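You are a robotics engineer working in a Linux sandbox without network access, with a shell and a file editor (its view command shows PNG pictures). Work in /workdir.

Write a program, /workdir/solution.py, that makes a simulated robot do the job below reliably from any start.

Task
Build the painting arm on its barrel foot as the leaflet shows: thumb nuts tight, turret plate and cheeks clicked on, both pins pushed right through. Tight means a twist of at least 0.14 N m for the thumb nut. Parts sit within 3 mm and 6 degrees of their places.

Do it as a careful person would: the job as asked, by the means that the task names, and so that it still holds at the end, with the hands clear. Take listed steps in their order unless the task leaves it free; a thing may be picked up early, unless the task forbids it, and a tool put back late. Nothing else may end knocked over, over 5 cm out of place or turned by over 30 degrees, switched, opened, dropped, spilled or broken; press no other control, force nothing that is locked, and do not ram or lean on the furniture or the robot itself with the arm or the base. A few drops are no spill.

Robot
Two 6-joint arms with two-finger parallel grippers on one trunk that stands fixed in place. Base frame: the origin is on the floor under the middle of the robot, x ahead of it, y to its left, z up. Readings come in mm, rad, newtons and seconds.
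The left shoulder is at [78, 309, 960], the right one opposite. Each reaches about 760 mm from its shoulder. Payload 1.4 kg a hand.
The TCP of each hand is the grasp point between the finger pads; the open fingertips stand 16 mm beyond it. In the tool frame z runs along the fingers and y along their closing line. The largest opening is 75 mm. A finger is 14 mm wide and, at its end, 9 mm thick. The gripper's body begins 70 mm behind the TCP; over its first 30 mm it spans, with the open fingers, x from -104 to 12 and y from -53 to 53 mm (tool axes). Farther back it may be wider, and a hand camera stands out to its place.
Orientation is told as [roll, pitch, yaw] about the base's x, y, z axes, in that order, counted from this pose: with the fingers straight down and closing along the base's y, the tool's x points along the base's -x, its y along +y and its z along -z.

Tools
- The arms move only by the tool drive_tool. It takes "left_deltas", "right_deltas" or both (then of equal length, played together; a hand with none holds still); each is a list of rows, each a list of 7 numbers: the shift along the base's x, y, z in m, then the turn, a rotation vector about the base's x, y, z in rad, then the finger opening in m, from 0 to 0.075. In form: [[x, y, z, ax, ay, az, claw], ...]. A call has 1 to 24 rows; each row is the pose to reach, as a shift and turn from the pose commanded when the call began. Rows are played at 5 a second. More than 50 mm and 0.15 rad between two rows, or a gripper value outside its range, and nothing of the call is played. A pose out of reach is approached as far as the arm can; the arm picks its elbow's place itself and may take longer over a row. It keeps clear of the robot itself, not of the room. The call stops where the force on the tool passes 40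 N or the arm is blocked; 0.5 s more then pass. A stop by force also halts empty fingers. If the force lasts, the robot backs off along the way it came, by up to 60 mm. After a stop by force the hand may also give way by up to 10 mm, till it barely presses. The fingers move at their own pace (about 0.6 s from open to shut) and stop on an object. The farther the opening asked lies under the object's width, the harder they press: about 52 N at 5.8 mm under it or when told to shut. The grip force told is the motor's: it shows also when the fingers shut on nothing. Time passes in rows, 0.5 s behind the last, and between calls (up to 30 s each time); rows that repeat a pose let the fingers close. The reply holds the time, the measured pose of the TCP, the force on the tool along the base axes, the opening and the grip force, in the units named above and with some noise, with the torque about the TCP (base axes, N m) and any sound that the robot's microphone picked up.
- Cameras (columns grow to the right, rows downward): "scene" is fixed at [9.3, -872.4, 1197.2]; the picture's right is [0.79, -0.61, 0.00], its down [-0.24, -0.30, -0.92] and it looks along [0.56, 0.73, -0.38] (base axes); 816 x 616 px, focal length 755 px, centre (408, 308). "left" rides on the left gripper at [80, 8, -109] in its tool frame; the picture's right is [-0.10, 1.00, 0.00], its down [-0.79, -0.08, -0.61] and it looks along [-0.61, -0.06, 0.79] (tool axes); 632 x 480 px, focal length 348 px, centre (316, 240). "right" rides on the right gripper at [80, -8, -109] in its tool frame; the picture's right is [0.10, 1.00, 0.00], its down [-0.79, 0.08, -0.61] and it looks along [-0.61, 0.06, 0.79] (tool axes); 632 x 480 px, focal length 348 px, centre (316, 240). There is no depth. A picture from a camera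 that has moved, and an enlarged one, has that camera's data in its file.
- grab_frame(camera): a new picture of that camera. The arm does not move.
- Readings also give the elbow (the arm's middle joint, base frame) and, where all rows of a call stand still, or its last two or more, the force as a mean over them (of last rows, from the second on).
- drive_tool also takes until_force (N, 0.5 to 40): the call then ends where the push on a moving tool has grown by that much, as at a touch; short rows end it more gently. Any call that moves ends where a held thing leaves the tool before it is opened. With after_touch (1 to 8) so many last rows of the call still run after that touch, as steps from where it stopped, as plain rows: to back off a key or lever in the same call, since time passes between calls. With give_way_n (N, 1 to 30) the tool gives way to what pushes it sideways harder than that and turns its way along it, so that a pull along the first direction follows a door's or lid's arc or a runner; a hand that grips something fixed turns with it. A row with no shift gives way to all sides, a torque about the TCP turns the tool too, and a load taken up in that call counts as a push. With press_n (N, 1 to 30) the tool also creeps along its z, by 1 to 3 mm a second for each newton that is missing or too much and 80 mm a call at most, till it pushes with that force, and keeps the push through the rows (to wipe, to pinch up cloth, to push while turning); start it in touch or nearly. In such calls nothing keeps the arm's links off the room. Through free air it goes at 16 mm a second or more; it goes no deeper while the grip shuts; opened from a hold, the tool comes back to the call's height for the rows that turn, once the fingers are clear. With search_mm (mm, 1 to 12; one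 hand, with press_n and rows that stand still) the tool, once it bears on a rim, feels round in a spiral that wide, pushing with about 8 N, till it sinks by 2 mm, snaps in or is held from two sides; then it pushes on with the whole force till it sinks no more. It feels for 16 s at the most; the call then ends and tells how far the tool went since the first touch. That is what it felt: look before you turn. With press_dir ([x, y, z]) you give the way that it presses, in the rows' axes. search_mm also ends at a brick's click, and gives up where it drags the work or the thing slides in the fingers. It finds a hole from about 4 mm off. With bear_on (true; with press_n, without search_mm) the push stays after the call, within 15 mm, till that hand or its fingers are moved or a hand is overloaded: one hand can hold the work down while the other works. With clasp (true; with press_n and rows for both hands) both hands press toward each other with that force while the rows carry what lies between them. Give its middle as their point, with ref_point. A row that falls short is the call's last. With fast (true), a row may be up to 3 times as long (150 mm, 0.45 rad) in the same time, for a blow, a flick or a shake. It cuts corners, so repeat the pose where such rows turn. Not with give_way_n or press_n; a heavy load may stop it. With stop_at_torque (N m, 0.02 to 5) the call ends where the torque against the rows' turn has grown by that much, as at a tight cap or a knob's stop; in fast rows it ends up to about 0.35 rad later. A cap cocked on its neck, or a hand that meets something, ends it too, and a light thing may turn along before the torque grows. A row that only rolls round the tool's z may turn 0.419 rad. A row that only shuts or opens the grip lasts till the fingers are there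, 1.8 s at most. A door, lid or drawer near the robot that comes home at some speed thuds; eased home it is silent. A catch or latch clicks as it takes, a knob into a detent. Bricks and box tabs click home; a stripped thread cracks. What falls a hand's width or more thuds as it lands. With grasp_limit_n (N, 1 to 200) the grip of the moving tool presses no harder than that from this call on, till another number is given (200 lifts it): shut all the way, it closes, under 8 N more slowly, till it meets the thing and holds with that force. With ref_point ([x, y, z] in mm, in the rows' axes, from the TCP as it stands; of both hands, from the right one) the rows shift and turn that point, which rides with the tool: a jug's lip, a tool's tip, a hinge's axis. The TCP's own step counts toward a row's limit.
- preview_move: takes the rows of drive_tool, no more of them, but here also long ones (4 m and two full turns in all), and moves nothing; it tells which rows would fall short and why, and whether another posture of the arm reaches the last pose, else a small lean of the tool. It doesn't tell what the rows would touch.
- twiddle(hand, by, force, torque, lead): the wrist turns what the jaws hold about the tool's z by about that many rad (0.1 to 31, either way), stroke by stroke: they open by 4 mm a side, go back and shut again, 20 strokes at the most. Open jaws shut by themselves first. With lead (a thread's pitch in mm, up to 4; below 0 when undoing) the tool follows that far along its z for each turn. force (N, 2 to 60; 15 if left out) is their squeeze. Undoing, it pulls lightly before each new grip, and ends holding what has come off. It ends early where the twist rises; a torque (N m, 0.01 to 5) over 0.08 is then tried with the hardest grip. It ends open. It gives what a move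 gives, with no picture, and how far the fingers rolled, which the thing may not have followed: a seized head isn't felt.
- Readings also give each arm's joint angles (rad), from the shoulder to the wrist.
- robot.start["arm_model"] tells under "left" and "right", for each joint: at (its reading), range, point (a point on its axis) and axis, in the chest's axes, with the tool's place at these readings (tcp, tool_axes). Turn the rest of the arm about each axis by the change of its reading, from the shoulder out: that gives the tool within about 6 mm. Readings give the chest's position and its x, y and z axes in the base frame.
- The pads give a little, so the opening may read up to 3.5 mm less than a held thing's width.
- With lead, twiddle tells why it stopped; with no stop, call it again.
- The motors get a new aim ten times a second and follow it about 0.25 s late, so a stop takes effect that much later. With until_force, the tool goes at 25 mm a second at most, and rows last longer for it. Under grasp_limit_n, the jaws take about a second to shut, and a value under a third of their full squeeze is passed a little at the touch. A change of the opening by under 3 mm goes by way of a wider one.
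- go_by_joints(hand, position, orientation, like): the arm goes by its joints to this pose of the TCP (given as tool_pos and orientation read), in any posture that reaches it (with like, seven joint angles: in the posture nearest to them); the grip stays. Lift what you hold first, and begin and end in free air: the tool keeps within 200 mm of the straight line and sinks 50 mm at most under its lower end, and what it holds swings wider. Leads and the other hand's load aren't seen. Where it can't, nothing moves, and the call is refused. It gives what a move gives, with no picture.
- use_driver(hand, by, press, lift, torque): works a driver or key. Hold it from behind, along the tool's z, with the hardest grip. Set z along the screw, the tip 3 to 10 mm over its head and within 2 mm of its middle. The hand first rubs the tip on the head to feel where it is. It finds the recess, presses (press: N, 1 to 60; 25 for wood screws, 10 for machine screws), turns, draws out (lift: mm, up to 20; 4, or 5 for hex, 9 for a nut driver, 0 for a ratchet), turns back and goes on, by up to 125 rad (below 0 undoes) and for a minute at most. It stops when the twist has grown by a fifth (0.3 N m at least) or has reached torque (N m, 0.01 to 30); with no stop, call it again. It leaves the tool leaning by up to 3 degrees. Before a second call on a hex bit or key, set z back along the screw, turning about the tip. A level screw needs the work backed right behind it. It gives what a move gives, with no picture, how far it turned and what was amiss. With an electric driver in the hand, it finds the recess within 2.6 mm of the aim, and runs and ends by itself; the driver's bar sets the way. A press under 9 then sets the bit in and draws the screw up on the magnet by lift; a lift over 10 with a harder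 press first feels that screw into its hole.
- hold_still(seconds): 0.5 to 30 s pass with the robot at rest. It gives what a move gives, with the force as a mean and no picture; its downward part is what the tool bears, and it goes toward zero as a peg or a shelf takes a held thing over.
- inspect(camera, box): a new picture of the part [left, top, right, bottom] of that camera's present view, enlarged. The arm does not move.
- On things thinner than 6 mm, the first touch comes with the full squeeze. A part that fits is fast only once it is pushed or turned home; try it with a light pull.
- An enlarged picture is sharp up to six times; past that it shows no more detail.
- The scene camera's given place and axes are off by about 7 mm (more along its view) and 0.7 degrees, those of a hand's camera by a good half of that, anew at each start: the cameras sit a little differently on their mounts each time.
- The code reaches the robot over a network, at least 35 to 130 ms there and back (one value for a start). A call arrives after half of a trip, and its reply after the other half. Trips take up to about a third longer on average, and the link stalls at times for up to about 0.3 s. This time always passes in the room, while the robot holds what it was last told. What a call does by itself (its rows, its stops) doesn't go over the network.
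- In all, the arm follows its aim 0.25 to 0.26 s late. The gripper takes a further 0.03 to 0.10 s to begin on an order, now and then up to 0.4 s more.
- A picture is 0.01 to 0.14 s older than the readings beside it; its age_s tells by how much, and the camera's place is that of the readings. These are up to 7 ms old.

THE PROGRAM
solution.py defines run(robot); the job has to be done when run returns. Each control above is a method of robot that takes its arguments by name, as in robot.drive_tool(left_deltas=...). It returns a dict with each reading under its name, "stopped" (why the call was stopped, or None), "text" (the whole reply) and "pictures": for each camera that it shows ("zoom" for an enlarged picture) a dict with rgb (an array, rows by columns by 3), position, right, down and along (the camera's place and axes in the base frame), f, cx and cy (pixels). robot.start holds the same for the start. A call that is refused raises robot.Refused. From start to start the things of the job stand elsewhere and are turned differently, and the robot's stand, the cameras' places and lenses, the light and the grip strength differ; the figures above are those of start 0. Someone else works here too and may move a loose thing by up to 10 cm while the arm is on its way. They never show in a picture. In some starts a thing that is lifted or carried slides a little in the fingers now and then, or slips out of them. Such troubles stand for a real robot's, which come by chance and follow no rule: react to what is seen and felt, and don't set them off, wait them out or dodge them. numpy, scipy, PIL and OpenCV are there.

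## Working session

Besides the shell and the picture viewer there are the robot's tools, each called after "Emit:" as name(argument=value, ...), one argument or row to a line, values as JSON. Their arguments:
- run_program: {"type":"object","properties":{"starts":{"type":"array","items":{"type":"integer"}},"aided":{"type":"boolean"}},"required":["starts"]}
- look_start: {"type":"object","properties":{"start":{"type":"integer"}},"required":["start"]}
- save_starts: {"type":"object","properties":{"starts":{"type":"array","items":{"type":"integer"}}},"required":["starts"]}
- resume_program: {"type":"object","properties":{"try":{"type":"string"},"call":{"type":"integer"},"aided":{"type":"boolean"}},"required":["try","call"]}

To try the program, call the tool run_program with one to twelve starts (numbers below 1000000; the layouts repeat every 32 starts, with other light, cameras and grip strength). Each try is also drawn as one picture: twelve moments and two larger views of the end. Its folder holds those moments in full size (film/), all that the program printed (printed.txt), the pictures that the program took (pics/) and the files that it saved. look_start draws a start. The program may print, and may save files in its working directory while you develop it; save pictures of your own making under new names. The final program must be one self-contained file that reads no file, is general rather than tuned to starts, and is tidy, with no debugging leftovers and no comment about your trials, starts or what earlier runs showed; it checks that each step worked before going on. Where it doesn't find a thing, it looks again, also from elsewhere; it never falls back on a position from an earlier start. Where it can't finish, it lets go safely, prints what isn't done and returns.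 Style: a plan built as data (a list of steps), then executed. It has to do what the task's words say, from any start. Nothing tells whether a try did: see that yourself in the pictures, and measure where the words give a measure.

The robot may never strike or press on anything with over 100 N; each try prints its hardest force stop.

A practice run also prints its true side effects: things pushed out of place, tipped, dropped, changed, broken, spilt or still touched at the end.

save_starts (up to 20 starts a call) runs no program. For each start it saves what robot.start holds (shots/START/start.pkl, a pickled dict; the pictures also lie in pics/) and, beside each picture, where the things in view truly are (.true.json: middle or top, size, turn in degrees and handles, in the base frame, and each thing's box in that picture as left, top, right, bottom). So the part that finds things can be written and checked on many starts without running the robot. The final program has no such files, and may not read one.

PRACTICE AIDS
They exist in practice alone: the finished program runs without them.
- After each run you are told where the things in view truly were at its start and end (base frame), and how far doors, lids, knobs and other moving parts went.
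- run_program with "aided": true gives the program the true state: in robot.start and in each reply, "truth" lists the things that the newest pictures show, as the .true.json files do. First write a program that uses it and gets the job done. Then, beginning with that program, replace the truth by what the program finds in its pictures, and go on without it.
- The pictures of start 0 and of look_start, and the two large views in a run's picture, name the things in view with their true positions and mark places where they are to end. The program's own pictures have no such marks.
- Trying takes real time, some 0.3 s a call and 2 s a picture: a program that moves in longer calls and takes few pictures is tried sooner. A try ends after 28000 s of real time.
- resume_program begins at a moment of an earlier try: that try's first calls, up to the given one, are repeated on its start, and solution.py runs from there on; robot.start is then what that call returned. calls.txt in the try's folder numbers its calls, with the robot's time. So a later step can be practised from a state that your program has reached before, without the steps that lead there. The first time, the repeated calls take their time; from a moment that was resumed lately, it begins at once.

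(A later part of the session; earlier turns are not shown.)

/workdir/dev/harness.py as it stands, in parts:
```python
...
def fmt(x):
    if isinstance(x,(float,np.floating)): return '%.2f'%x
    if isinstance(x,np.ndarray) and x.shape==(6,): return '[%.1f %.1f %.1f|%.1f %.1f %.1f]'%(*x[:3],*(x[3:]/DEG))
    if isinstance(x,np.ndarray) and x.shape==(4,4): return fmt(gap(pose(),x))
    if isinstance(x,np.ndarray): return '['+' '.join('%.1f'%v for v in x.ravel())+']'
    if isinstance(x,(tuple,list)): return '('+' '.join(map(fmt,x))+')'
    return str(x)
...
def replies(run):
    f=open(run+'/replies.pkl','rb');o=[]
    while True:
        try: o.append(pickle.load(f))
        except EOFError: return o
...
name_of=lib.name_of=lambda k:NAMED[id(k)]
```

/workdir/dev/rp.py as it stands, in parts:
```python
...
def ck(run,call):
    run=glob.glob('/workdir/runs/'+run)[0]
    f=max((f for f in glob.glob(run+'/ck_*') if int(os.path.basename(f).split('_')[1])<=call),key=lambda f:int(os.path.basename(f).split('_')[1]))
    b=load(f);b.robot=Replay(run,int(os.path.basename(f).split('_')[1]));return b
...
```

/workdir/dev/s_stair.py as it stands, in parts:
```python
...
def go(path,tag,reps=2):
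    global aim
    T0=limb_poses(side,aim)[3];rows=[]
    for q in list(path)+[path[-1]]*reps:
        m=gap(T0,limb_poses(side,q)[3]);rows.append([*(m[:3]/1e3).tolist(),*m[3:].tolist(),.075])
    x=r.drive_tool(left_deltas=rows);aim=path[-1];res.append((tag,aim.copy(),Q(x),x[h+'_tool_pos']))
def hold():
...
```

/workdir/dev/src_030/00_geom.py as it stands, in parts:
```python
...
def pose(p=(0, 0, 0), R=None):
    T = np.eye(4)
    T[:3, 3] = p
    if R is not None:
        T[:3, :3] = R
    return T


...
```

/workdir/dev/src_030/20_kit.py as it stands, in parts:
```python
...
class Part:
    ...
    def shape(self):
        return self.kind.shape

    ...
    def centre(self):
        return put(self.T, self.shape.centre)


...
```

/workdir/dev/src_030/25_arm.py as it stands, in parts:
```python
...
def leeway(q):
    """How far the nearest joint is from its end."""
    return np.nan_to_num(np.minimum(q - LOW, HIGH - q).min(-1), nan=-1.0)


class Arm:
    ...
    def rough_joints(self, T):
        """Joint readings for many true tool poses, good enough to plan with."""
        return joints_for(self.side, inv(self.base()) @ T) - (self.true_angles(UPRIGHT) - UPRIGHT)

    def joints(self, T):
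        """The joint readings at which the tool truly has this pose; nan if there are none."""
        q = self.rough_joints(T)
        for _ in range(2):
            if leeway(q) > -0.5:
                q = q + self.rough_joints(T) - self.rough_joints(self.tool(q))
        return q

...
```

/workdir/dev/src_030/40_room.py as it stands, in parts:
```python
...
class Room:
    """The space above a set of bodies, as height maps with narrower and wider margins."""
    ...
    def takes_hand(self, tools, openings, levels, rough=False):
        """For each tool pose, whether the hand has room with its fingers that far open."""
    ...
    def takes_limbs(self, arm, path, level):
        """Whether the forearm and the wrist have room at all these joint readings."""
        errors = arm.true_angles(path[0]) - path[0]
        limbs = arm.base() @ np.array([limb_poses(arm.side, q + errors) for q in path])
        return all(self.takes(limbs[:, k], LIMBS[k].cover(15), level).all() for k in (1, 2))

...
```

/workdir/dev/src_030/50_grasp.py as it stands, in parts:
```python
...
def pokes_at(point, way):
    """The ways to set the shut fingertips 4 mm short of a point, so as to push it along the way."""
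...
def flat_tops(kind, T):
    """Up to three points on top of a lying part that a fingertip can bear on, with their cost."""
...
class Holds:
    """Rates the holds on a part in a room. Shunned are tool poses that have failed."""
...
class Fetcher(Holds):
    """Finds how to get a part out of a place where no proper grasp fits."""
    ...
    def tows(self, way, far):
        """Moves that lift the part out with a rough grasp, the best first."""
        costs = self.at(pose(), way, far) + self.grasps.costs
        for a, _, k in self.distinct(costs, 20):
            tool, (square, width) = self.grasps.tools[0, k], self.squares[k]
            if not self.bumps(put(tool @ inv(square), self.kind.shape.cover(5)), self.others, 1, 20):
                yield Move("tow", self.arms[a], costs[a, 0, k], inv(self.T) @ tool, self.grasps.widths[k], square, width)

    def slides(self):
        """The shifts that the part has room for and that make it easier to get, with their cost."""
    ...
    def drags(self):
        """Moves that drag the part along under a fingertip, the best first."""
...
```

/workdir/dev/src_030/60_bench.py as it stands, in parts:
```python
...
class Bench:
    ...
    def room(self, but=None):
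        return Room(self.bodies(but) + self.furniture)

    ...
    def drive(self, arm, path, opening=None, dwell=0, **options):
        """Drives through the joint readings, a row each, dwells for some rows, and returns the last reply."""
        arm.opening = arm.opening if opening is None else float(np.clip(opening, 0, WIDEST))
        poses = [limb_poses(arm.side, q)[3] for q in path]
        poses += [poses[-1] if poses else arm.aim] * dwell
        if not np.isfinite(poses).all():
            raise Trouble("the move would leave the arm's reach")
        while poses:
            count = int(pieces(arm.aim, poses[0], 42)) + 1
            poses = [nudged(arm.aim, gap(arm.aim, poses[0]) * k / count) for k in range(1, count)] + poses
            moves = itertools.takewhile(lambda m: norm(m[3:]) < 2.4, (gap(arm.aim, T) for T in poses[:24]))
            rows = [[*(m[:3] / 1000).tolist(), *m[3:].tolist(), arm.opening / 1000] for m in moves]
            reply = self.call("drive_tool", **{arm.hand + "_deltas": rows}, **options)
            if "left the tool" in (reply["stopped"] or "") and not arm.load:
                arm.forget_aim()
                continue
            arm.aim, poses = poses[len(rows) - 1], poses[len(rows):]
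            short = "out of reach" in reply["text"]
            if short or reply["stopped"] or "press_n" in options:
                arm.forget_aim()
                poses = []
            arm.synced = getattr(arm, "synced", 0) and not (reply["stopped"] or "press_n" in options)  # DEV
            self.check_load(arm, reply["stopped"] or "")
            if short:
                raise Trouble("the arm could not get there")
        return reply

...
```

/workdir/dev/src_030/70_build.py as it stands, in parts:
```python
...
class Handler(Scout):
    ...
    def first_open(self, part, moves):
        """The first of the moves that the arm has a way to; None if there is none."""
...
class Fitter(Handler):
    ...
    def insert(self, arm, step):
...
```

```bash
cd /workdir && sed -n 40,210p src/25_arm.py; sed -n 80,120p dev/harness.py
```

```text
def fingers_at(T, opening):
    return [(FINGERS[side], T @ pose((0, side * opening / 2, 0))) for side in (1, -1)]


def limb_poses(side, q):
    """Upper arm, forearm, wrist and tool for these joint angles, from the chest."""
    A = rz(side * q[0])
    upper = pose(vec(60, -300 * side, 0) + 20 * A[:, 0], A @ ry(q[1]))
    fore = pose(put(upper, (0, 0, 264)), A @ ry(q[1] + q[2] - np.pi / 2))
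    W = A @ ry(q[1] + q[2] + q[3] - np.pi)
    wrist = pose(put(fore, (245, 0, 60)) - 74 * W[:, 2], W)
    R = W @ rx(-side * (q[4] - np.pi / 2)) @ rz(-side * q[5]) @ DOWN
    return upper, fore, wrist, pose(wrist[:3, 3] + R @ WRIST_TO_TCP, R)


def joint_axes(side, q):
    """A point on each joint's axis, its direction, and the torque (N m) that the arm's weight puts on it."""
    upper, fore, wrist, tool = limb_poses(side, q)
    points = np.array([(60, -300 * side, 0), upper[:3, 3], fore[:3, 3], put(wrist, (0, 0, 74)), *[wrist[:3, 3]] * 2])
    axes = np.array([side * EZ, *[upper[:3, 1]] * 3, -side * wrist[:3, 0], side * tool[:3, 2]])
    centres = np.r_[(points[1:4] + points[2:5]) / 2, [points[4] + 70 * tool[:3, 2]]]
    borne = vec(1.5, 1.0, 0.5, 0.9) * (vec(1, 2, 3, 5) >= np.arange(6)[:, None])
    levers = (borne[..., None] * (centres - points[:, None])).sum(1)
    return points, axes, 9.81e-3 * (np.cross(levers, -EZ) * axes).sum(1)


def joints_for(side, T):
    """The joint angles for tool poses (..., 4, 4) from the chest; nan where there are none."""
    R = T[..., :3, :3]
    w = T[..., :3, 3] - R @ WRIST_TO_TCP - (60, -300 * side, 0)
    bearing = np.arctan2(w[..., 1], w[..., 0])
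    c, s, U = np.cos(bearing)[..., None], np.sin(bearing)[..., None], R * (-1, 1, -1)
    ahead, left, up = c * U[..., 0, :] + s * U[..., 1, :], c * U[..., 1, :] - s * U[..., 0, :], U[..., 2, :]
    pitch = np.arctan2(ahead[..., 2], up[..., 2])
    front = np.cos(pitch)[..., None] * ahead - np.sin(pitch)[..., None] * up
    r, z = np.hypot(w[..., 0], w[..., 1]) - 20 + 74 * np.sin(pitch), w[..., 2] + 74 * np.cos(pitch)
    forearm_length = np.hypot(245, 60)
    cos = (r * r + z * z - 264 ** 2 - forearm_length ** 2) / (2 * 264 * forearm_length)
    bend = np.where(np.abs(cos) < 0.99, np.arccos(cos.clip(-1, 1)), np.nan)
    shoulder = np.arctan2(r, z) - np.arctan2(forearm_length * np.sin(bend), 264 + forearm_length * cos)
    elbow = bend + np.arctan2(60, 245)
    return np.stack([side * bearing, shoulder, elbow, np.pi + pitch - shoulder - elbow,
                     np.pi / 2 + side * np.arcsin(left[..., 2].clip(-1, 1)),
                     side * np.arctan2(front[..., 1], front[..., 0])], -1)


def leeway(q):
    """How far the nearest joint is from its end."""
    return np.nan_to_num(np.minimum(q - LOW, HIGH - q).min(-1), nan=-1.0)


class Arm:
    """One arm: where its tool truly is for given joint readings, learned from its camera's pictures.

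    The errors are a Kalman filter's state: joint offsets, sag under the arm's weight, the shoulder's place,
    the camera's mount, a local rest that changes slowly with the posture, and the encoders' rounding.
    """
    OFFSET, SAG, BASE, MOUNT, LOCAL, ROUNDING = (slice(k, k + 6) for k in range(0, 36, 6))
    LOCAL_SPREAD, ROUNDING_SPREAD = spread(0.7, 0.12), np.eye(6) * 0.0007 ** 2

    def __init__(self, hand, chest, mount):
        self.hand, self.side, self.chest, self.mount = hand, SIDES[hand], chest, mount
        self.errors = np.zeros(36)
        self.errors[self.SAG] = (0, 0.0008, 0.002, 0.009, 0.025, 0)
        self.cov = block_diag(np.diag((vec(0.6, 0.8, 1.0, 2, 2, 2) * DEG) ** 2),
                              np.diag(vec(0, 0.0006, 0.003, 0.005, 0.01, 0) ** 2), spread((9, 12, 4), 0.5),
                              spread(1.5, 0.4), self.LOCAL_SPREAD, self.ROUNDING_SPREAD)
        self.q = self.aim = None
        self.aim_checks = 0
        self.opening = self.width = WIDEST
        self.load = None

    def take(self, reply):
        """Takes in the readings of a reply."""
        q = np.delete(reply[self.hand + "_joint angles"], 2)
        self.read = pose(reply[self.hand + "_tool_pos"],
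                         Rotation.from_euler("xyz", reply[self.hand + "_orientation"]).as_matrix() @ DOWN)
        self.width = reply[self.hand + "_width"]
        self.force = vec(*reply.get(self.hand + "_mean force", reply[self.hand + "_force"]))
        self.torque = vec(*reply[self.hand + "_wrist_torque"])
        if self.q is not None and (q != self.q).any():
            kept = np.ones(36)
            kept[self.LOCAL], kept[self.ROUNDING] = np.exp(-norm(q - self.q) / 0.5), 0
            self.errors *= kept
            self.cov *= np.outer(kept, kept)
            self.cov[self.LOCAL, self.LOCAL] += (1 - kept[self.LOCAL][0] ** 2) * self.LOCAL_SPREAD
            self.cov[self.ROUNDING, self.ROUNDING] += self.ROUNDING_SPREAD
        self.q = q

    def imagined(self, q, width, load):
        """The same arm at other joint readings, with another load."""
        arm = copy.copy(self)
        arm.q, arm.width, arm.load = q, width, load
        return arm

    def shoulder(self):
        return put(self.chest, (60, -300 * self.side, 0))

    def forget_aim(self):
        """Takes the commanded pose (from the chest) to be the one that is read."""
        self.aim, self.aim_checks = limb_poses(self.side, self.q)[3], 1

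    def check_aim(self):
        """In free air the readings scatter about the commanded pose."""
        self.aim_checks = min(self.aim_checks + 1, 3)
        self.aim = nudged(self.aim, gap(self.aim, limb_poses(self.side, self.q)[3]) / self.aim_checks)

    def aimed(self):
        """The true pose that the tool is commanded to."""
        return self.tool(joints_for(self.side, self.aim))

    def true_angles(self, q):
        e = self.errors
        return q + e[self.OFFSET] + e[self.ROUNDING] * (q is self.q) + e[self.SAG] * joint_axes(self.side, q)[2]

    def base(self):
        return nudged(self.chest, self.errors[self.BASE], self.shoulder())

    def tool(self, q=None):
        """The tool's true pose on the mat for these readings (the present ones if none)."""
        T = self.base() @ limb_poses(self.side, self.true_angles(self.q if q is None else q))[3]
        return nudged(T @ nudged(pose(), self.errors[self.MOUNT]), self.errors[self.LOCAL])

    def slopes(self, pivot):
        """How the tool's pose, about the pivot, changes with the errors."""
        def rigid(R, about):
            return np.block([[R, np.cross(R.T, pivot - about).T], [np.zeros((3, 3)), R]])

        points, axes, torques = joint_axes(self.side, self.true_angles(self.q))
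        base, T = self.base(), self.tool()
        points, axes = put(base, points), axes @ base[:3, :3].T
        J = np.r_[np.cross(axes, pivot - points).T, axes.T]
        return np.c_[J, J * torques, rigid(np.eye(3), points[0]), rigid(T[:3, :3], T[:3, 3]),
                     rigid(np.eye(3), T[:3, 3]), J]

    def camera(self):
        """The camera's pose and its covariance."""
        T = self.tool() @ self.mount
        H = self.slopes(T[:3, 3])
        return T, H @ self.cov @ H.T

    def learn(self, seen, cov):
        """Takes in a measured pose of the camera."""
        before, H = self.errors.copy(), self.slopes(seen[:3, 3])
        gain = self.cov @ H.T @ np.linalg.inv(H @ self.cov @ H.T + cov)
        for _ in range(3):
            self.errors = before + gain @ (gap(self.tool() @ self.mount, seen) + H @ (self.errors - before))
        self.cov = self.cov - gain @ H @ self.cov
        self.cov = (self.cov + self.cov.T) / 2

    def rough_joints(self, T):
        """Joint readings for many true tool poses, good enough to plan with."""
        return joints_for(self.side, inv(self.base()) @ T) - (self.true_angles(UPRIGHT) - UPRIGHT)

    def joints(self, T):
        """The joint readings at which the tool truly has this pose; nan if there are none."""
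        q = self.rough_joints(T)
        for _ in range(2):
            if leeway(q) > -0.5:
                q = q + self.rough_joints(T) - self.rough_joints(self.tool(q))
        return q

    def bodies(self, q=None):
        """The arm as (shape, pose) bodies: two fingers, palm, lens, then the limbs from the wrist back."""
        q = self.q if q is None else q
        T, base = self.tool(q), self.base()
        limbs = [(shape, base @ P) for shape, P in zip(LIMBS, limb_poses(self.side, self.true_angles(q)))]
        return [*fingers_at(T, self.width), (PALM, T), (LENS, T), *limbs[::-1]]

def checkpoint(b,tag=''):
    path='ck_%d_%s.pkl'%(STATE['n'],STATE.get('key'));dump(b,path);log('CHECKPOINT',tag,'cpu %.0f'%time.process_time())
lib.checkpoint=checkpoint
def resync(b,arm):
    if MODE.get('resync') and not getattr(arm,'synced',0) and not arm.load:
        W=pose(arm.read[:3,3]-limb_poses(arm.side,arm.q)[3][:3,3])@arm.aim;arm.synced=1
        b.call('go_by_joints',hand=arm.hand,position=W[:3,3].round(1).tolist(),orientation=Rotation.from_matrix(W[:3,:3]@DOWN).as_euler('xyz').tolist())
lib.resync=resync;MODE={}
def begin(robot):
    """A fresh Builder, or the one of the checkpoint named in dev/mode.json when resumed."""
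    mode=json.load(open('/workdir/dev/mode.json'));mode.update(mode.get(os.getcwd().split('start')[-1],{}));MODE.update(mode);lib.ONLY=mode.get('only');log(os.getcwd())
    if robot.start.get('time_s',1)==0: return Builder(Logged(robot)),mode
    f=sorted(glob.glob('/workdir/runs/*/ck_*_%s.pkl'%key(robot.start))) or glob.glob('/workdir/runs/%s*/ck_%d_*.pkl'%(mode['run'],mode['call']))
    b=load(f[-1]);[b.__dict__.setdefault(k,v) for k,v in dict(missing=[],snaps=0,pops=0).items()];b.robot=Logged(robot,int(os.path.basename(f[-1]).split('_')[1]));log('resumed',f[-1]);mode.update(mode.get('call%d'%STATE['n'],{}));b.__dict__.update(mode.get('set',{}));return b,mode
name_of=lib.name_of=lambda k:NAMED[id(k)]
```

```bash
cd /workdir && python - <<'EOF'
import sys;sys.path.insert(0,'dev')
from harness import *
for s in (22,23,24):
    R=replies(f'runs/030_start{s}');print('==',s)
    for n,nm,k,r in [x for x in R if x[1]=='drive_tool'][-5:]:
        h='left' if 'left_deltas' in k else 'right';print(n,h,len(k[h+'_deltas']),np.round(np.array(k[h+'_deltas'][-1])*[1e3,1e3,1e3,57,57,57,1e3],1),np.round(np.delete(r[h+'_joint angles'],2),2),r['stopped'],r[h+'_force'])
print(LOW,HIGH)
EOF
for s in 22 23 24; do echo == $s; grep -B22 Traceback runs/030_start$s/log.txt | grep -v 'refit\|creep' | cut -c1-200; done
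```

```text
== 22
105 left 3 [ 0.2  1.1 25.9 -0.  -0.   0.1 19. ] [0.69 0.41 1.87 0.6  1.78 0.8 ] None [0.0, 0.0, -2.2]
106 left 21 [134.2 -35.1  74.6  -1.5  -3.4 -96.   19. ] [ 0.52  1.12  0.31  1.48  1.23 -0.99] None [-1.8, 0.3, -0.6]
107 left 4 [ 12.5  -9.1 -60.4   0.2   0.6  -0.1  19. ] [ 0.52  1.2   0.41  1.36  1.23 -0.99] None [3.2, -1.7, -0.5]
113 left 4 [ 2.  -1.9  3.7  1.2 -0.7  0.9 19. ] [ 0.54  1.24  0.32  1.4   1.25 -0.98] None [-0.9, 0.7, -1.1]
114 left 7 [  0.1  -0.1 -10.    0.   -0.   -0.   19. ] [ 0.54  1.26  0.32  1.38  1.25 -0.97] None [-1.8, 1.4, 0.1]
== 23
805 left 1 [ 0.  0.  0.  0.  0.  0. 50.] [ 0.22  1.2   0.76  1.02  1.11 -1.31] None [-4.8, 0.5, -0.2]
808 left 3 [ 1.6 -0.1 20.4 -0.3 -0.2 -0.2 50. ] [ 0.22  1.19  0.71  1.08  1.11 -1.31] None [4.8, -0.9, -0.6]
809 left 3 [ 0.8 -0.3 27.3 -0.   0.  -0.  50. ] [ 0.22  1.19  0.59  1.19  1.11 -1.31] None [0.4, 0.8, 0.2]
810 left 10 [ -81.  -180.3   68.     1.6    0.2    0.7   50. ] [ 0.6   1.15  0.41  1.27  1.22 -0.9 ] None [-1.5, -0.3, -0.9]
811 left 3 [  7.9  -6.  -28.8  -0.   -0.1   0.1  50. ] [ 0.61  1.25  0.32  1.25  1.22 -0.9 ] None [-0.9, 0.6, 0.8]
== 24
78 right 11 [-14.8  60.4  25.9  39.5  14.6 -50.   75. ] [0.18 1.05 0.72 0.8  1.57 1.18] None [-5.7, -0.9, -1.2]
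82 right 18 [-311.6 -292.7  286.3  -42.3   -5.4   18.3   75. ] [-0.45 -0.16  1.31  1.19  1.57  0.01] None [1.6, 0.6, 2.0]
84 right 18 [ 336.8  209.1 -338.4   -0.1   -6.8   73.    60.6] [-0.    1.09  0.92  0.42  0.97 -0.6 ] None [-4.8, 0.6, 1.5]
91 right 8 [ 20.3  20.4 -55.5   0.1   0.1  -0.1  60.6] [ 0.03  1.31  0.7   0.39  0.98 -0.58] None [-5.5, 0.0, 1.1]
92 right 5 [ 11.9  14.  -15.4   0.1   0.2  -0.2  60.6] [ 0.04  1.5   0.34  0.49  0.97 -0.54] stopped in row 5 (right hand): the force on the tool changed by as much as was asked; the commanded pose now lies on the row's line, as far along as the tool got [-0.1, 0.7, -1.0]
[-2.58 -1.54  0.04 -1.54  0.04 -2.06] [3.02 2.06 3.05 1.54 3.11 2.06]
== 22
83 put down [0.8 0.2 -0.1|0.4 0.0 -0.2] [-0.8 -0.8 1.7]
86 look right False 0.54 68.37 [-0.8 0.4 -0.7|0.0 0.2 -0.0] 1.24
88 ready forearm 2.68 2.68
88 ready wrist block 5.26 5.26
88 ready wrist servo 2.68 2.68
88 CHECKPOINT battery cpu 83
88 plan fit left 1.65 26 26 None [-149.7 17.7 50.3|-8.1 159.9 1.2]
94 look left False 0.56 260.67 [-0.1 0.4 -0.5|0.4 -0.1 -0.1] 2.41
96 flips BATTERY False ((0.49 305.99) (0.36 148.07))
98 at grasp [-0.1 0.9 -0.9|-0.0 0.1 -0.2] [-0.2 0.2 -0.4]
99 closed 26 24.80 [0.0 0.1 -0.0|0.1 -0.2 -0.1] [-1.3 -0.0 1.8]
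102 look left False 0.55 214.92 [-0.1 -0.9 -0.0|0.0 -0.1 -0.1] 1.41
104 lifted 24.80 [-1.0 -0.3 0.6|-1.5 0.5 0.3]
110 look left False 0.61 222.94 [-1.9 1.0 -1.4|0.1 -0.0 -0.1] 2.16
112 MISS [4.6 -2.3 -42.5|0.7 -1.4 0.8] [3.3 -1.7 -0.7]
114 ran up [-0.1 1.8 -39.1|0.0 -0.3 0.6]
114 Traceback (most recent call last):
== 23
786 MISS [-0.6 0.7 -5.7|-0.2 0.6 0.6] [-2.0 1.3 5.7]
791 look left False 0.66 203.02 [0.9 0.8 -1.6|0.1 0.1 0.2] 0.99
793 flips RING True ((0.44 162.24))
793 LET GO [0.1 -0.4 0.3|0.7 0.8 2.5] False
793 PLACED bearing ring [0.1 -0.4 0.3|0.7 0.8 2.5]
793 CHECKPOINT turret plate cpu 177
793 plan fit left 1.97 57 57 None [70.0 207.8 25.7|110.4 110.4 -29.6]
799 look left False 0.56 225.66 [-1.1 0.7 0.5|0.1 -0.0 0.1] 1.60
801 flips TURRET True ((0.57 467.13) (0.60 412.08) (0.64 450.51) (0.50 382.56))
803 at grasp [-0.2 -0.9 -1.4|0.3 0.1 0.4] [0.9 1.3 -0.1]
804 at grasp [-0.2 1.0 -0.2|0.3 0.1 0.5] [2.2 -1.0 0.3]
805 closed 57 55.70 [-1.4 0.4 -0.3|0.4 0.2 0.2] [1.0 0.0 0.6]
806 look left False 0.53 146.44 [-0.0 0.8 0.7|0.0 -0.1 0.1] 1.27
808 lifted 55.70 [1.5 -0.0 -0.6|0.3 -2.7 -0.3]
814 look left False 0.57 175.32 [-3.9 1.9 -0.5|-0.1 -0.1 -0.1] 1.47
816 MISS [3.3 3.0 -21.0|-0.5 -0.6 -0.4] [-1.2 0.8 0.3]
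816 Traceback (most recent call last):
== 24
55 ready forearm inf inf
55 plan drag right 9.46 0.00 0 [158.0 -112.7 -3.2|116.2 -16.5 114.6] [134.2 -292.6 29.3|-72.1 125.0 -58.3]
61 look right False 0.58 89.90 [2.2 1.1 1.5|0.1 -0.3 0.0] 2.91
63 flips FOREARM False ((0.50 426.28) (0.06 -97.12) (0.10 -64.13) (0.11 6.03))
67 dragged [0.0 160.0 0.0] [6.3 155.8 -6.8|-2.0 -2.3 -0.5] [5.2 0.8 2.1]
68 LOST FOREARM [164.3 -117.1 -3.2|116.0 -16.3 114.4]
73 look right False 0.56 138.49 [0.2 -0.1 0.3|-0.1 -0.0 0.0] 1.75
77 look right False 0.68 35.31 [-0.3 -1.5 -0.4|-0.1 -0.1 -0.1] 1.73
77 look at work right 0.68 35.82 [-0.5 -0.5 0.2|0.0 -0.1 -0.0] (1.44 0.31)
81 look right False 0.71 145.58 [-0.4 -1.2 0.3|-0.1 -0.3 -0.2] 1.87
83 flips ((0.53 950.31) (0.06 -261.02) (0.10 -156.30) (0.09 -98.70))
83 find FOREARM [135.0 -150.0 0.5] 0 0.53 1431.47 [154.9 -113.8 -3.1|117.0 -15.5 115.2]
83 FOUND FOREARM [154.9 -113.8 -3.1|117.0 -15.5 115.2]
83 ready forearm inf inf
83 plan tow right 8.57 26.00 40.64 None [155.1 -94.8 8.8|-53.0 120.3 25.6]
88 look right False 0.62 152.52 [-0.5 0.3 -0.1|0.2 0.0 0.2] 1.81
90 flips FOREARM True ((0.51 575.47) (0.05 -174.12) (0.13 -55.11) (0.09 -69.97))
92   > drive_tool {'until_force': 15} STOP stopped in row 5 (right hand): the force on the tool changed by as much as was asked; the commanded pose now lies on the row's line, as far along as the tool
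92 at grasp [-12.1 -0.3 -20.3|-1.8 3.3 -0.2] [-0.1 0.7 -1.0]
92 Traceback (most recent call last):
```

```bash
cd /workdir && for s in 16 17 18 19 20 21 22 23 24 25 26 27; do echo == $s; grep 'TROUBLE\|LOST\|FLIPPED\|REVIEW\|thud\|pop' runs/030_start$s/log.txt | cut -c1-150; done
```

```text
== 16
284 TROUBLE near spacer the part lies otherwise than it seemed to
== 17
244 REVIEW SPACER 0.29 0.17 0.15
244 LOST SPACER [-194.5 167.2 -11.9|-0.1 -0.0 -1.7]
244 TROUBLE near spacer a part has been moved
1009 TROUBLE shoulder pin the arm could not get there
1020 TROUBLE shoulder pin the arm could not get there
1031 TROUBLE shoulder pin the arm could not get there
1254 TROUBLE elbow pin the arm could not get there
1263 TROUBLE elbow pin the arm could not get there
1274 TROUBLE elbow pin the arm could not get there
1285 TROUBLE elbow pin the arm could not get there
== 18
70 LOST FOREARM [153.3 33.9 1.9|-44.3 -81.3 -38.7]
70 TROUBLE forearm the fingers did not close on the part
531 TROUBLE bridge plate the part is not home
== 19
418 LOST BRIDGE [-33.4 128.5 54.2|0.0 -0.1 1.5]
418 TROUBLE bridge plate the part slipped out of the fingers
954 TROUBLE turret plate the move would leave the arm's reach
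== 20
== 21
1341 HEARD pop
== 22
== 23
== 24
53 TROUBLE far spacer there is no way to take hold of the part
54 TROUBLE far spacer there is no way to take hold of the part
55 TROUBLE far spacer there is no way to take hold of the part
68 LOST FOREARM [164.3 -117.1 -3.2|116.0 -16.3 114.4]
== 25
55 TROUBLE near spacer there is no way to take hold of the part
56 TROUBLE near spacer there is no way to take hold of the part
57 TROUBLE near spacer there is no way to take hold of the part
90 TROUBLE near spacer there is no way to take hold of the part
93 TROUBLE near spacer there is no way to take hold of the part
94 TROUBLE near spacer there is no way to take hold of the part
210 TROUBLE base servo the move would leave the arm's reach
347 TROUBLE near spacer there is no way to take hold of the part
350 TROUBLE near spacer there is no way to take hold of the part
351 TROUBLE near spacer there is no way to take hold of the part
352 TROUBLE near spacer there is no way to take hold of the part
353 TROUBLE near spacer there is no way to take hold of the part
354 TROUBLE near spacer there is no way to take hold of the part
355 TROUBLE near spacer there is no way to take hold of the part
356 TROUBLE near spacer there is no way to take hold of the part
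== 26
283 REVIEW CHEEK 0.48 0.26 0.50
1365 TROUBLE wrist servo the part lies otherwise than it seemed to
== 27
```

```bash
cd /workdir && sed -n 1,39p src/25_arm.py; grep -n -A6 '^SPACER' src/20_kit.py; sed -n 110,141p src/40_room.py; cat dev/rp.py; ls runs/030_start24/ck* runs/030_start25/ck*; grep ready runs/030_start25/log.txt | head -20
```

```text
# ---------------------------------------------------------------- the arms

SIDES = {"right": 1, "left": -1}
DOWN = np.diag([-1.0, 1, -1])
LOW = vec(-2.583, -1.536, 0.035, -1.536, 0.035, -2.059)
HIGH = vec(3.019, 2.059, 3.054, 1.536, 3.107, 2.059)
UPRIGHT, PARKED = vec(0, 0.7, 1.1, 1.3, np.pi / 2, 0), vec(-0.45, -0.15, 1.3, 1.2, np.pi / 2, 0)
WRIST_TO_TCP = vec(44, 0, 166.3)
WIDEST = 75.0
FINGER_SECTIONS = [(16, -5.1, 0, 2.95), (1, -18.3, 0, 5.3), (-14, -32.3, 1, 8.4), (-29, -44.8, 1.75, 15.2),
                   (-42, -62.8, 3.1, 20.1), (-49, -96, 3, 24), (-62, -96, 3, 25)]


def finger(side):
    """One finger with its pad at y = 0."""
    layers = [layer(rect(back, 6.1, side * inner, side * outer), z) for z, back, inner, outer in FINGER_SECTIONS]
    return [np.r_[a, b] for a, b in zip(layers, layers[1:])]


FINGERS = {side: Shape(finger(side)) for side in (1, -1)}
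FINGER_STEPS = [(16.3, -7, 8.5), (5.2, -32, 9.7), (-10, -32, 17.5), (-12.7, -53, 17.5), (-33, -81, 23.5), (-47, -96, 26)]
FINGER_BULK = [box(back, 7, 0, outer, z - 24, z) for z, back, outer in FINGER_STEPS]
FINGER_TIP, FINGER_ROOT = Shape(FINGER_BULK[:2], step=2), Shape(FINGER_BULK[2:], step=4)
PALM = Shape([box(-102, 11, -51, 51, -94, -68), turned(-44, 0, [(29, -92), (29, -192)], n=10),
              box(-94, -70, -18, 18, -112, -92)], step=8)
LENS = Shape([prism(circle(85.7, -120.4, 15.3, 4, 82 * DEG), -20, 20, 1), box(0, 80, -14, 14, -127, -115)], step=8)
LIMBS = [Shape([box(-42, 42, -45, 45, -45, 305)], step=15),
         Shape([np.r_[box(-45, 45, -42, 42, -40, 85), box(200, 282, -42, 42, 22, 96)]], step=15),
         Shape([box(-32, 68, -32, 32, -30, 108)], step=10)]
PLATFORM = Solid(box(-62, 152, -425, 425, -167, -104))
TRUNK = Shape([box(-62, 163, -425, 425, -167, -93), turned(0, 0, [(112, -104), (112, 500)], n=12),
               *mirrored(turned(60, 300, [(62, -104), (62, 50)], n=10), 1)], step=25)


def off_the_trunk(tools):
    """For tool poses from the chest, whether the robot would let the gripper come that near to its platform."""
    points = np.r_[box(-96, 7, -46, 46, -70, -47), box(-32, 7, -30, 30, -10, 5), box(-60, 7, -38, 38, -33, -13)]
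    heights = (points @ tools[:, :3, :3].swapaxes(1, 2) + tools[:, None, :3, 3]) @ PLATFORM.normals.T
    return norm((heights + PLATFORM.offsets).clip(0), axis=2).min(1) > 28
152:SPACER = Kind("white", [turned(0, 0, [(7.45, 0), (7.45, 11.9)])], through(circle(0, 0, 3.35), 0, 11.9),
153-              across(EY, 15, (0, 0, 6), (0, 0, 8)) + by_the_tips(EY, 15, (2, 0, 8)) + at_a_pinch(EZ, 12, (0, 0, 6)),
154-              either_way_up(turns(24), 11.9), 0.7)
155-BRIDGE = Kind(
156-    "white", [prism(np.vstack(mirrored([(52.95, 11.9), (45, 19.9)], 0, 1)), 0, 4.9)],
157-    [m for x, r in ((-42, 3.6), (0, 6.4), (42, 3.6)) for m in through(circle(x, 0, r), 0, 4.9)],
158-    across(EY, 40, *[(s * x, 0, z) for x in (23, 28, 34) for z in (2.5, 5) for s in (1, -1)])
        return None

    def passable(self, arm, tools, opening, load=None):
        """Whether the arm has a way from its parking place to the first tool pose, and room for its limbs in all."""
        path = [arm.joints(T) for T in tools]
        return (leeway(np.array(path)).min() > 0.04
                and self.takes_limbs(arm, path, TIGHT[3])
                and self.route(arm.imagined(PARKED, opening, load), path[0], opening) is not None)


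def pieces(A, B, step):
    """In how many steps of that length a move between two poses is made; a turn counts at an arm of 300 mm."""
    move = gap(A, B)
    return max(norm(move[:3]), 300 * norm(move[3:])) / step


def joint_line(arm, a, b, step=12.0):
    tools = [limb_poses(arm.side, q)[3] for q in np.linspace(a, b, 7)]
    return np.linspace(a, b, int(6 * max(pieces(A, B, step) for A, B in zip(tools, tools[1:]))) + 2)


def raised(arm, q, lift):
    """The joint readings with the tool that much higher, and nearer to the shoulder if need be."""
    T = arm.tool(q)
    inward = unit((arm.shoulder() - T[:3, 3]) * (1, 1, 0))
    for share in (0, 0.3, 0.6, 1, -0.3):
        up = arm.joints(shifted(T, lift * (EZ + share * inward)))
        if leeway(up) > 0.04:
            return up
    return None


"""state(run, call): the Builder replayed from the last checkpoint up to the first Trouble/divergence at or after that call."""
from harness import *
class Halt(BaseException): pass
def ck(run,call):
    run=glob.glob('/workdir/runs/'+run)[0]
    f=max((f for f in glob.glob(run+'/ck_*') if int(os.path.basename(f).split('_')[1])<=call),key=lambda f:int(os.path.basename(f).split('_')[1]))
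    b=load(f);b.robot=Replay(run,int(os.path.basename(f).split('_')[1]));return b
def state(run,call):
    b=ck(run,call);lib.checkpoint=lambda *a:None;lib.show=lambda *a:None;lib.ONLY=None;lib.UPTO=None;old=lib.log
    def lg(*a):
        old(*a)
        if a[0]=='TROUBLE' and STATE['n']>=call: raise Halt
    lib.log=lg
    try: b.build()
    except (Halt,SystemExit,KeyError) as e: print('halt',STATE['n'],repr(e))
    lib.log=old
    return b
runs/030_start24/ck_53_73de055aec16.pkl
runs/030_start25/ck_146_c08d3dd89bd1.pkl
runs/030_start25/ck_298_3c797df0287a.pkl
runs/030_start25/ck_347_f10abdb7ff37.pkl
runs/030_start25/ck_55_2b72ff4877cb.pkl
runs/030_start25/ck_94_3455de480df8.pkl
55 ready battery 2.12 2.12
55 ready base servo 7.31 7.31
55 ready far spacer 2.90 2.90
55 ready near spacer inf inf
56 ready near spacer inf inf
57 ready near spacer inf inf
57 ready far thumb nut 2.01 2.01
57 ready near thumb nut 1.66 1.66
57 ready forearm 7.62 7.62
57 ready wrist block 7.13 2.98
90 ready wrist block 2.00 2.00
90 ready wrist servo 8.32 inf
90 ready near spacer inf inf
93 ready near spacer inf inf
94 ready near spacer inf inf
```

```bash
cd /workdir && cat > dev/t_fetch.py <<'EOF'
import sys;sys.path.insert(0,'/workdir/dev')
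from rp import *
for run,call,kind in (('030_start24',53,SPACER),('030_start25',55,SPACER),('030_start24',53,FOREARM),('030_start25',55,WRIST_SERVO),('029_start134',84,FOREARM)):
    t0=time.time();b=ck(run,call);p=max((p for p in b.parts if p.kind is kind),key=lambda p:p.centre[0]);room=b.room(p)
    f=Fetcher(room,b.arms,kind,p.T);print('==',run,name_of(kind),fmt(p.T),'proper',np.isfinite(Holds(room,b.arms,kind).at(p.T)).sum(),'tows',np.isfinite(f.at(pose())).sum(),len(f.grasps.widths))
    for m in list(f.tows(-EZ,20))[:3]: print(' tow',round(m.cost,1),m.arm.hand,fmt(p.T@m.grasp),round(m.gap),b.first_open(p,[m]) is not None,'elbow',fmt(m.arm.joints(p.T@m.grasp)[2]))
    sl=sorted(f.slides(),key=lambda s:s[0]);print(' slides',[(round(float(e),1),fmt(s[:2])) for e,s in sl[:8]])
    for pt,e in flat_tops(kind,p.T):
        pk=pokes_at(pt,-EZ);print(' top',fmt(pt),np.isfinite(Holds(Room(room.bodies+[(p.shape,p.T)]),b.arms,kind,pk).at(pose())).sum(),np.isfinite(Holds(Room([]),b.arms,kind,pk).at(pose())).sum())
    for m in f.drags()[:3]: print(' drag',round(m.cost,1),m.arm.hand,fmt(p.T@m.grasp),fmt(m.rest[:3,3]-p.T[:3,3]),b.first_open(p,[m]) is not None,'elbow',fmt(m.arm.joints(p.T@m.grasp)[2]))
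    print(' time',round(time.time()-t0))
EOF
python dev/t_fetch.py
```

```text
== 030_start24 SPACER [131.0 22.1 -12.0|0.4 0.0 -2.3] proper 0 tows 0 42455
 slides [(1.0, '[0.0 160.0]'), (1.4, '[-0.0 -160.0]'), (1.7, '[45.9 -110.9]'), (1.8, '[35.4 -35.4]'), (1.8, '[-0.0 -120.0]'), (1.8, '[-0.0 -160.0]'), (2.0, '[-0.0 -160.0]'), (2.1, '[0.0 160.0]')]
 top [131.0 22.0 -0.1] 0 25
 time 33
== 030_start25 SPACER [175.8 111.7 -11.7|0.0 -0.2 0.2] proper 0 tows 0 44280
 slides [(-0.6, '[-30.6 73.9]'), (-0.4, '[-19.1 46.2]'), (-0.3, '[-35.4 35.4]'), (0.7, '[0.0 120.0]'), (1.0, '[-46.2 19.1]'), (1.4, '[0.0 80.0]'), (1.7, '[-46.2 -19.1]'), (2.0, '[0.0 50.0]')]
 top [175.7 111.7 0.2] 2 6
 time 24
== 030_start24 FOREARM [158.0 -272.7 -3.2|116.2 -16.5 114.6] proper 0 tows 0 5896
 slides [(7.4, '[0.0 160.0]'), (9.0, '[0.0 160.0]')]
 top [154.5 -276.4 0.9] 1 27
 top [140.3 -296.1 8.3] 4 43
 top [158.1 -251.5 -0.4] 3 26
 drag 9.5 right [134.2 -292.6 29.3|-72.1 125.0 -58.3] [0.0 160.0 0.0] True elbow 1.11
 drag 11.0 right [134.2 -292.6 29.3|-72.1 125.0 -58.3] [0.0 160.0 0.0] True elbow 1.11
 time 6
== 030_start25 WRIST_SERVO [174.4 -265.8 -11.6|0.6 -1.2 -69.2] proper 0 tows 0 9916
 slides [(-1.0, '[-61.2 -147.8]'), (-0.8, '[-7.7 18.5]'), (-0.8, '[0.0 20.0]'), (-0.7, '[-61.2 -147.8]'), (-0.6, '[-61.2 -147.8]'), (-0.4, '[7.7 18.5]'), (-0.4, '[-19.1 46.2]'), (-0.2, '[-61.2 -147.8]')]
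 top [176.5 -268.6 17.3] 3 27
 drag 0.9 right [167.9 -263.7 36.8|-67.5 117.0 -67.5] [-7.7 18.5 0.0] True elbow 0.70
 drag 0.9 right [167.9 -263.7 36.8|-67.5 117.0 -67.5] [0.0 20.0 0.0] True elbow 0.70
 drag 1.4 right [167.9 -263.7 36.8|-67.5 117.0 -67.5] [-19.1 46.2 0.0] True elbow 0.70
 time 10
== 029_start134 FOREARM [147.2 -164.3 0.2|119.6 18.3 -121.1] proper 0 tows 8 7632
 tow 3.8 right [99.6 -90.7 19.0|-16.9 137.7 9.8] 12 True elbow 0.85
 tow 7.7 right [100.9 -92.9 19.0|-45.6 132.5 20.6] 27 True elbow 0.67
 slides [(2.4, '[7.7 -18.5]'), (2.5, '[7.7 18.5]'), (2.5, '[-0.0 -20.0]'), (2.6, '[0.0 20.0]'), (2.8, '[-7.7 -18.5]'), (2.8, '[-7.7 18.5]'), (2.9, '[-0.0 -50.0]'), (3.3, '[-0.0 -160.0]')]
 top [150.5 -168.7 3.8] 14 27
 top [163.3 -190.0 8.7] 11 27
 top [148.9 -143.6 4.8] 15 26
 drag 3.7 right [146.5 -168.7 25.8|-104.1 104.1 -37.9] [7.7 -18.5 0.0] True elbow 0.66
 drag 3.7 right [147.0 -165.5 25.6|101.3 101.3 26.1] [7.7 -18.5 0.0] True elbow 0.83
 drag 3.8 right [147.0 -171.9 25.6|-101.3 101.3 -26.1] [7.7 18.5 0.0] True elbow 0.79
 time 6
```

```bash
cd /workdir && cat > dev/x4.py <<'EOF'
import sys;sys.path.insert(0,'/workdir/dev')
from rp import *
print(fmt(BARREL.shape.hull.min(0)),fmt(BARREL.shape.hull.max(0)))
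for run,call in (('030_start24',53),('030_start25',55)):
    b=ck(run,call);p=max((p for p in b.parts if p.kind is SPACER),key=lambda p:p.centre[0]);room=b.room(p);top=p.centre+6*EZ
    yaw,pitch,roll=np.array(list(itertools.product(np.arange(-90,91,7.5),np.arange(20,75,4),np.arange(-120,121,10)))).T*DEG
    R=Rotation.from_euler('ZYZ',np.c_[yaw,-pitch,roll]).as_matrix()@DOWN
    tip=box(-7,7,-8.5,8.5,6,16.3);c=tip@R.swapaxes(1,2);low=c[...,2]<c[...,2].min(1,keepdims=True)+2.5;pt=(c*low[...,None]).sum(1)/low.sum(1)[:,None]
    T=np.tile(np.eye(4),(len(R),1,1));T[:,:3,:3]=R
    for what,P,w in (('poke',top-pt,0),('grip',top-3*EZ-R@vec(4.5,0,13.5),23)):
      T[:,:3,3]=P
      for arm in b.arms:
        q=arm.rough_joints(T);ok=(leeway(q)>.08)&(q[:,2]>.5)
        if what=='grip': ok&=np.abs(R[:,2,1])<.3
        n0=ok.sum();ok[ok]=room.takes_hand(T[ok],w,TIGHT)
        print(run,what,arm.hand,n0,ok.sum(),'edges',(ok&(low.sum(1)>1)).sum())
        for k in np.nonzero(ok)[0][np.argsort(-q[ok,2])][:4]: print('    yaw,pitch,roll',fmt(vec(yaw[k],pitch[k],roll[k])/DEG),'elbow',fmt(q[k,2]),low[k].sum(),room.takes_limbs(arm,[q[k]],TIGHT[3]))
EOF
python dev/x4.py
```

```text
[-62.0 -62.0 0.0] [62.0 62.0 76.2]
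030_start24 poke right 2222 7 edges 4
    yaw,pitch,roll [45.0 52.0 -80.0] elbow 0.82 2 True
    yaw,pitch,roll [45.0 48.0 -90.0] elbow 0.70 2 True
    yaw,pitch,roll [45.0 48.0 -80.0] elbow 0.66 2 True
    yaw,pitch,roll [37.5 44.0 -70.0] elbow 0.58 1 True
030_start24 poke left 496 0 edges 0
030_start24 grip right 386 0 edges 0
030_start24 grip left 39 0 edges 0
030_start25 poke right 0 0 edges 0
030_start25 poke left 1029 34 edges 16
    yaw,pitch,roll [-22.5 56.0 -70.0] elbow 0.87 1 True
    yaw,pitch,roll [-22.5 56.0 -60.0] elbow 0.82 1 True
    yaw,pitch,roll [-15.0 56.0 -70.0] elbow 0.79 1 True
    yaw,pitch,roll [-15.0 56.0 -60.0] elbow 0.74 1 True
030_start25 grip right 0 0 edges 0
030_start25 grip left 130 0 edges 0
```

```bash
cd /workdir && cat dev/lg.sh; awk '$1>=985 && $1<=1060' runs/030_start17/log.txt | grep -v 'refit\|creep\|look\|flips\|ran up' | cut -c1-420; grep 'STOP' runs/030_start17/log.txt | grep -v 'torque' | cut -c1-250
```

```text
#!/bin/bash
# lg.sh RUN [from-regex] [to-regex]: the log without the chatter
f=$(ls -d /workdir/runs/$1* | head -1)/log.txt
grep -v ${ALL:+-e zzzz} -e ' look ' -e ' find ' -e flips ${KEEP:+-e zzzz} $f | { [ -n "$REFIT" ] && cat || grep -v refit; } | sed -e 's/STOP stopped in/STOP/; s/the force on the tool changed by as much as was asked.*//; s/.press_dir.: \[[^]]*\]//; s/drive_tool//' | sed -n "/${2:-.}/,/${3:-END}/p" | cut -c1-${W:-210}
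995 pushed [-0.5 0.8 -1.0|0.0 0.1 0.1] [0.2 0.0 0.3]
1000 LET GO [-0.0 0.6 0.2|-0.1 -0.1 0.3] False
1000 PLACED upper link [-0.0 0.6 0.2|-0.1 -0.1 0.3]
1000 CHECKPOINT shoulder pin cpu 234
1000 plan fit right 3.80 14 14 None [-140.5 -130.0 21.1|-0.0 150.0 -0.0]
1008   > drive_tool {'until_force': 15} STOP stopped in row 3 (right hand): the force on the tool passed its limit at 52 N (the readings are from after the stop) (hand on the robot's body); the commanded pose is now the measured one 
1008 at grasp [27.1 -11.5 -18.4|-4.0 -6.1 -2.8] [6.1 -1.4 15.6]
1009 TROUBLE shoulder pin the arm could not get there
1012 plan fit right 4.90 14 14 None [-140.5 -129.9 20.9|0.4 149.6 0.8]
1020 TROUBLE shoulder pin the arm could not get there
1023 plan fit right 6.50 14 14 None [-145.8 -130.0 26.5|0.4 149.7 1.1]
1031 TROUBLE shoulder pin the arm could not get there
1034 plan put down right 7.60 14 14 [-33.4 -224.5 6.9|89.6 8.6 0.0] [-137.0 -130.1 28.3|0.0 179.7 1.9]
1041 at grasp [0.2 0.5 -0.7|0.2 0.0 -0.1] [0.2 0.1 0.5]
1042 closed 14 12.90 [-0.0 0.0 -0.2|0.0 0.2 -0.1] [0.3 -0.0 1.1]
1045 lifted 12.90 [-1.2 0.4 -0.0|1.2 0.1 -0.6]
1053 put down [-0.4 0.4 -0.3|0.3 0.0 0.2] [1.4 0.1 2.3]
1058 plan fit right 3.57 14 14 None [-50.4 -225.6 18.7|-6.6 145.1 2.2]
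1008   > drive_tool {'until_force': 15} STOP stopped in row 3 (right hand): the force on the tool passed its limit at 52 N (the readings are from after the stop) (hand on the robot's body); the commanded pose is now the measured one 
```

```bash
cd /workdir && awk '$1>=1290 && $1<=1440' runs/030_start21/log.txt | grep -v 'refit\|creep\|look\|flips\|ran up' | cut -c1-220; grep 'STOP' runs/030_start18/log.txt | grep -v 'torque' | cut -c1-250
```

```text
1296 pushed [15.2 0.7 -0.8|0.2 -0.0 0.1] [-2.6 -1.4 -0.3]
1301 MISS [14.7 -1.1 -0.3|-0.6 -0.2 -0.5] [-2.3 -1.1 -0.8]
1308 LET GO [15.4 -0.3 -0.2|1.8 0.9 0.0] False
1308 push on left [-46.5 25.3 110.6|34.1 84.1 33.3]
1320 at grasp [0.2 -0.3 -2.4|0.4 0.3 -0.4] [-0.9 1.9 0.7]
1321 at grasp [-0.7 -1.3 0.2|-0.1 0.0 0.0] [0.1 -1.3 -0.8]
1322 closed 14 12.80 [0.1 -0.9 0.2|-0.1 0.0 0.0] [-0.5 0.6 1.2]
1327 lifted 12.80 [-0.1 -0.0 1.1|-0.5 -0.7 -0.5]
1330 pushed [8.5 0.7 -2.0|0.0 0.2 0.4] [-5.7 1.6 1.4]
1335 MISS [12.7 6.6 -4.6|-0.1 4.5 6.3] [-5.0 1.1 0.9]
1336 wiggled [0.5 -0.5 -0.0|-0.4 -0.0 0.3] [-3.8 -0.6 1.9]
1337 pushed [10.6 0.5 -0.4|-0.7 -0.1 0.2] [-7.3 3.7 1.6]
1340 MISS [11.5 4.4 -3.7|-1.8 3.5 4.0] [-7.3 3.7 1.6]
1341 HEARD pop
1341 wiggled [0.1 -0.0 -0.6|0.4 0.4 0.2] [0.1 -3.3 0.7]
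1342 pushed [7.7 0.2 -0.8|0.0 0.0 0.3] [-4.8 1.9 1.1]
1345 MISS [8.4 2.7 -2.0|0.2 1.6 2.2] [-4.8 1.9 1.1]
1350 LET GO [8.1 0.9 -0.4|-1.7 -0.4 0.5] False
1350 poke right 8.14 [-33.7 0.0 -1.0|0.0 110.0 0.0]
1367 poked [-0.9 0.7 1.0|0.0 -0.2 -0.4] [-2.0 -0.4 0.6]
1373 PLACED shoulder pin [0.9 0.1 0.1|2.5 -1.0 -0.5]
1373 CHECKPOINT forearm cpu 257
1373 poke right 0.29 [-18.4 0.0 70.1|0.0 110.0 0.0]
1385 poked [-3.1 -1.0 3.9|-0.8 1.1 0.2] [-2.5 -0.8 3.9]
1391 poke right 0.08 [0.0 -2.8 30.0|-122.0 -122.0 -10.7]
1405 poked [0.1 -0.8 1.7|-1.4 -0.4 0.4] [1.0 -3.1 14.6]
1411 poke right 0.98 [-18.4 0.0 70.1|0.0 110.0 0.0]
1424 HEARD snap
1424 poked [-2.8 0.8 5.7|-0.9 1.6 0.9] [-6.3 -1.7 6.6]
1430 plan put down right 5.25 20.00 20.00 [-4.0 -301.1 16.7|0.0 0.0 180.0] [-120.3 149.8 26.8|-126.7 127.4 -0.5]
1440 at grasp [1.5 -0.2 -2.0|-0.1 0.0 0.2] [-1.3 -2.6 1.1]
263   > drive_tool {} STOP stopped in row 5 (right hand): the force on the tool passed its limit at 40 N (the readings are from after the stop); the commanded pose is now the measured one 
264   > drive_tool {} STOP stopped in row 2 (right hand): the force on the tool passed its limit at 40 N (the readings are from after the stop); the commanded pose is now the measured one 
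265   > drive_tool {} STOP stopped in row 3 (right hand): the force on the tool passed its limit at 40 N (the readings are from after the stop); the commanded pose is now the measured one 
272   > drive_tool {} STOP stopped in row 8 (right hand): the force on the tool passed its limit at 40 N (the readings are from after the stop); the commanded pose is now the measured one 
```

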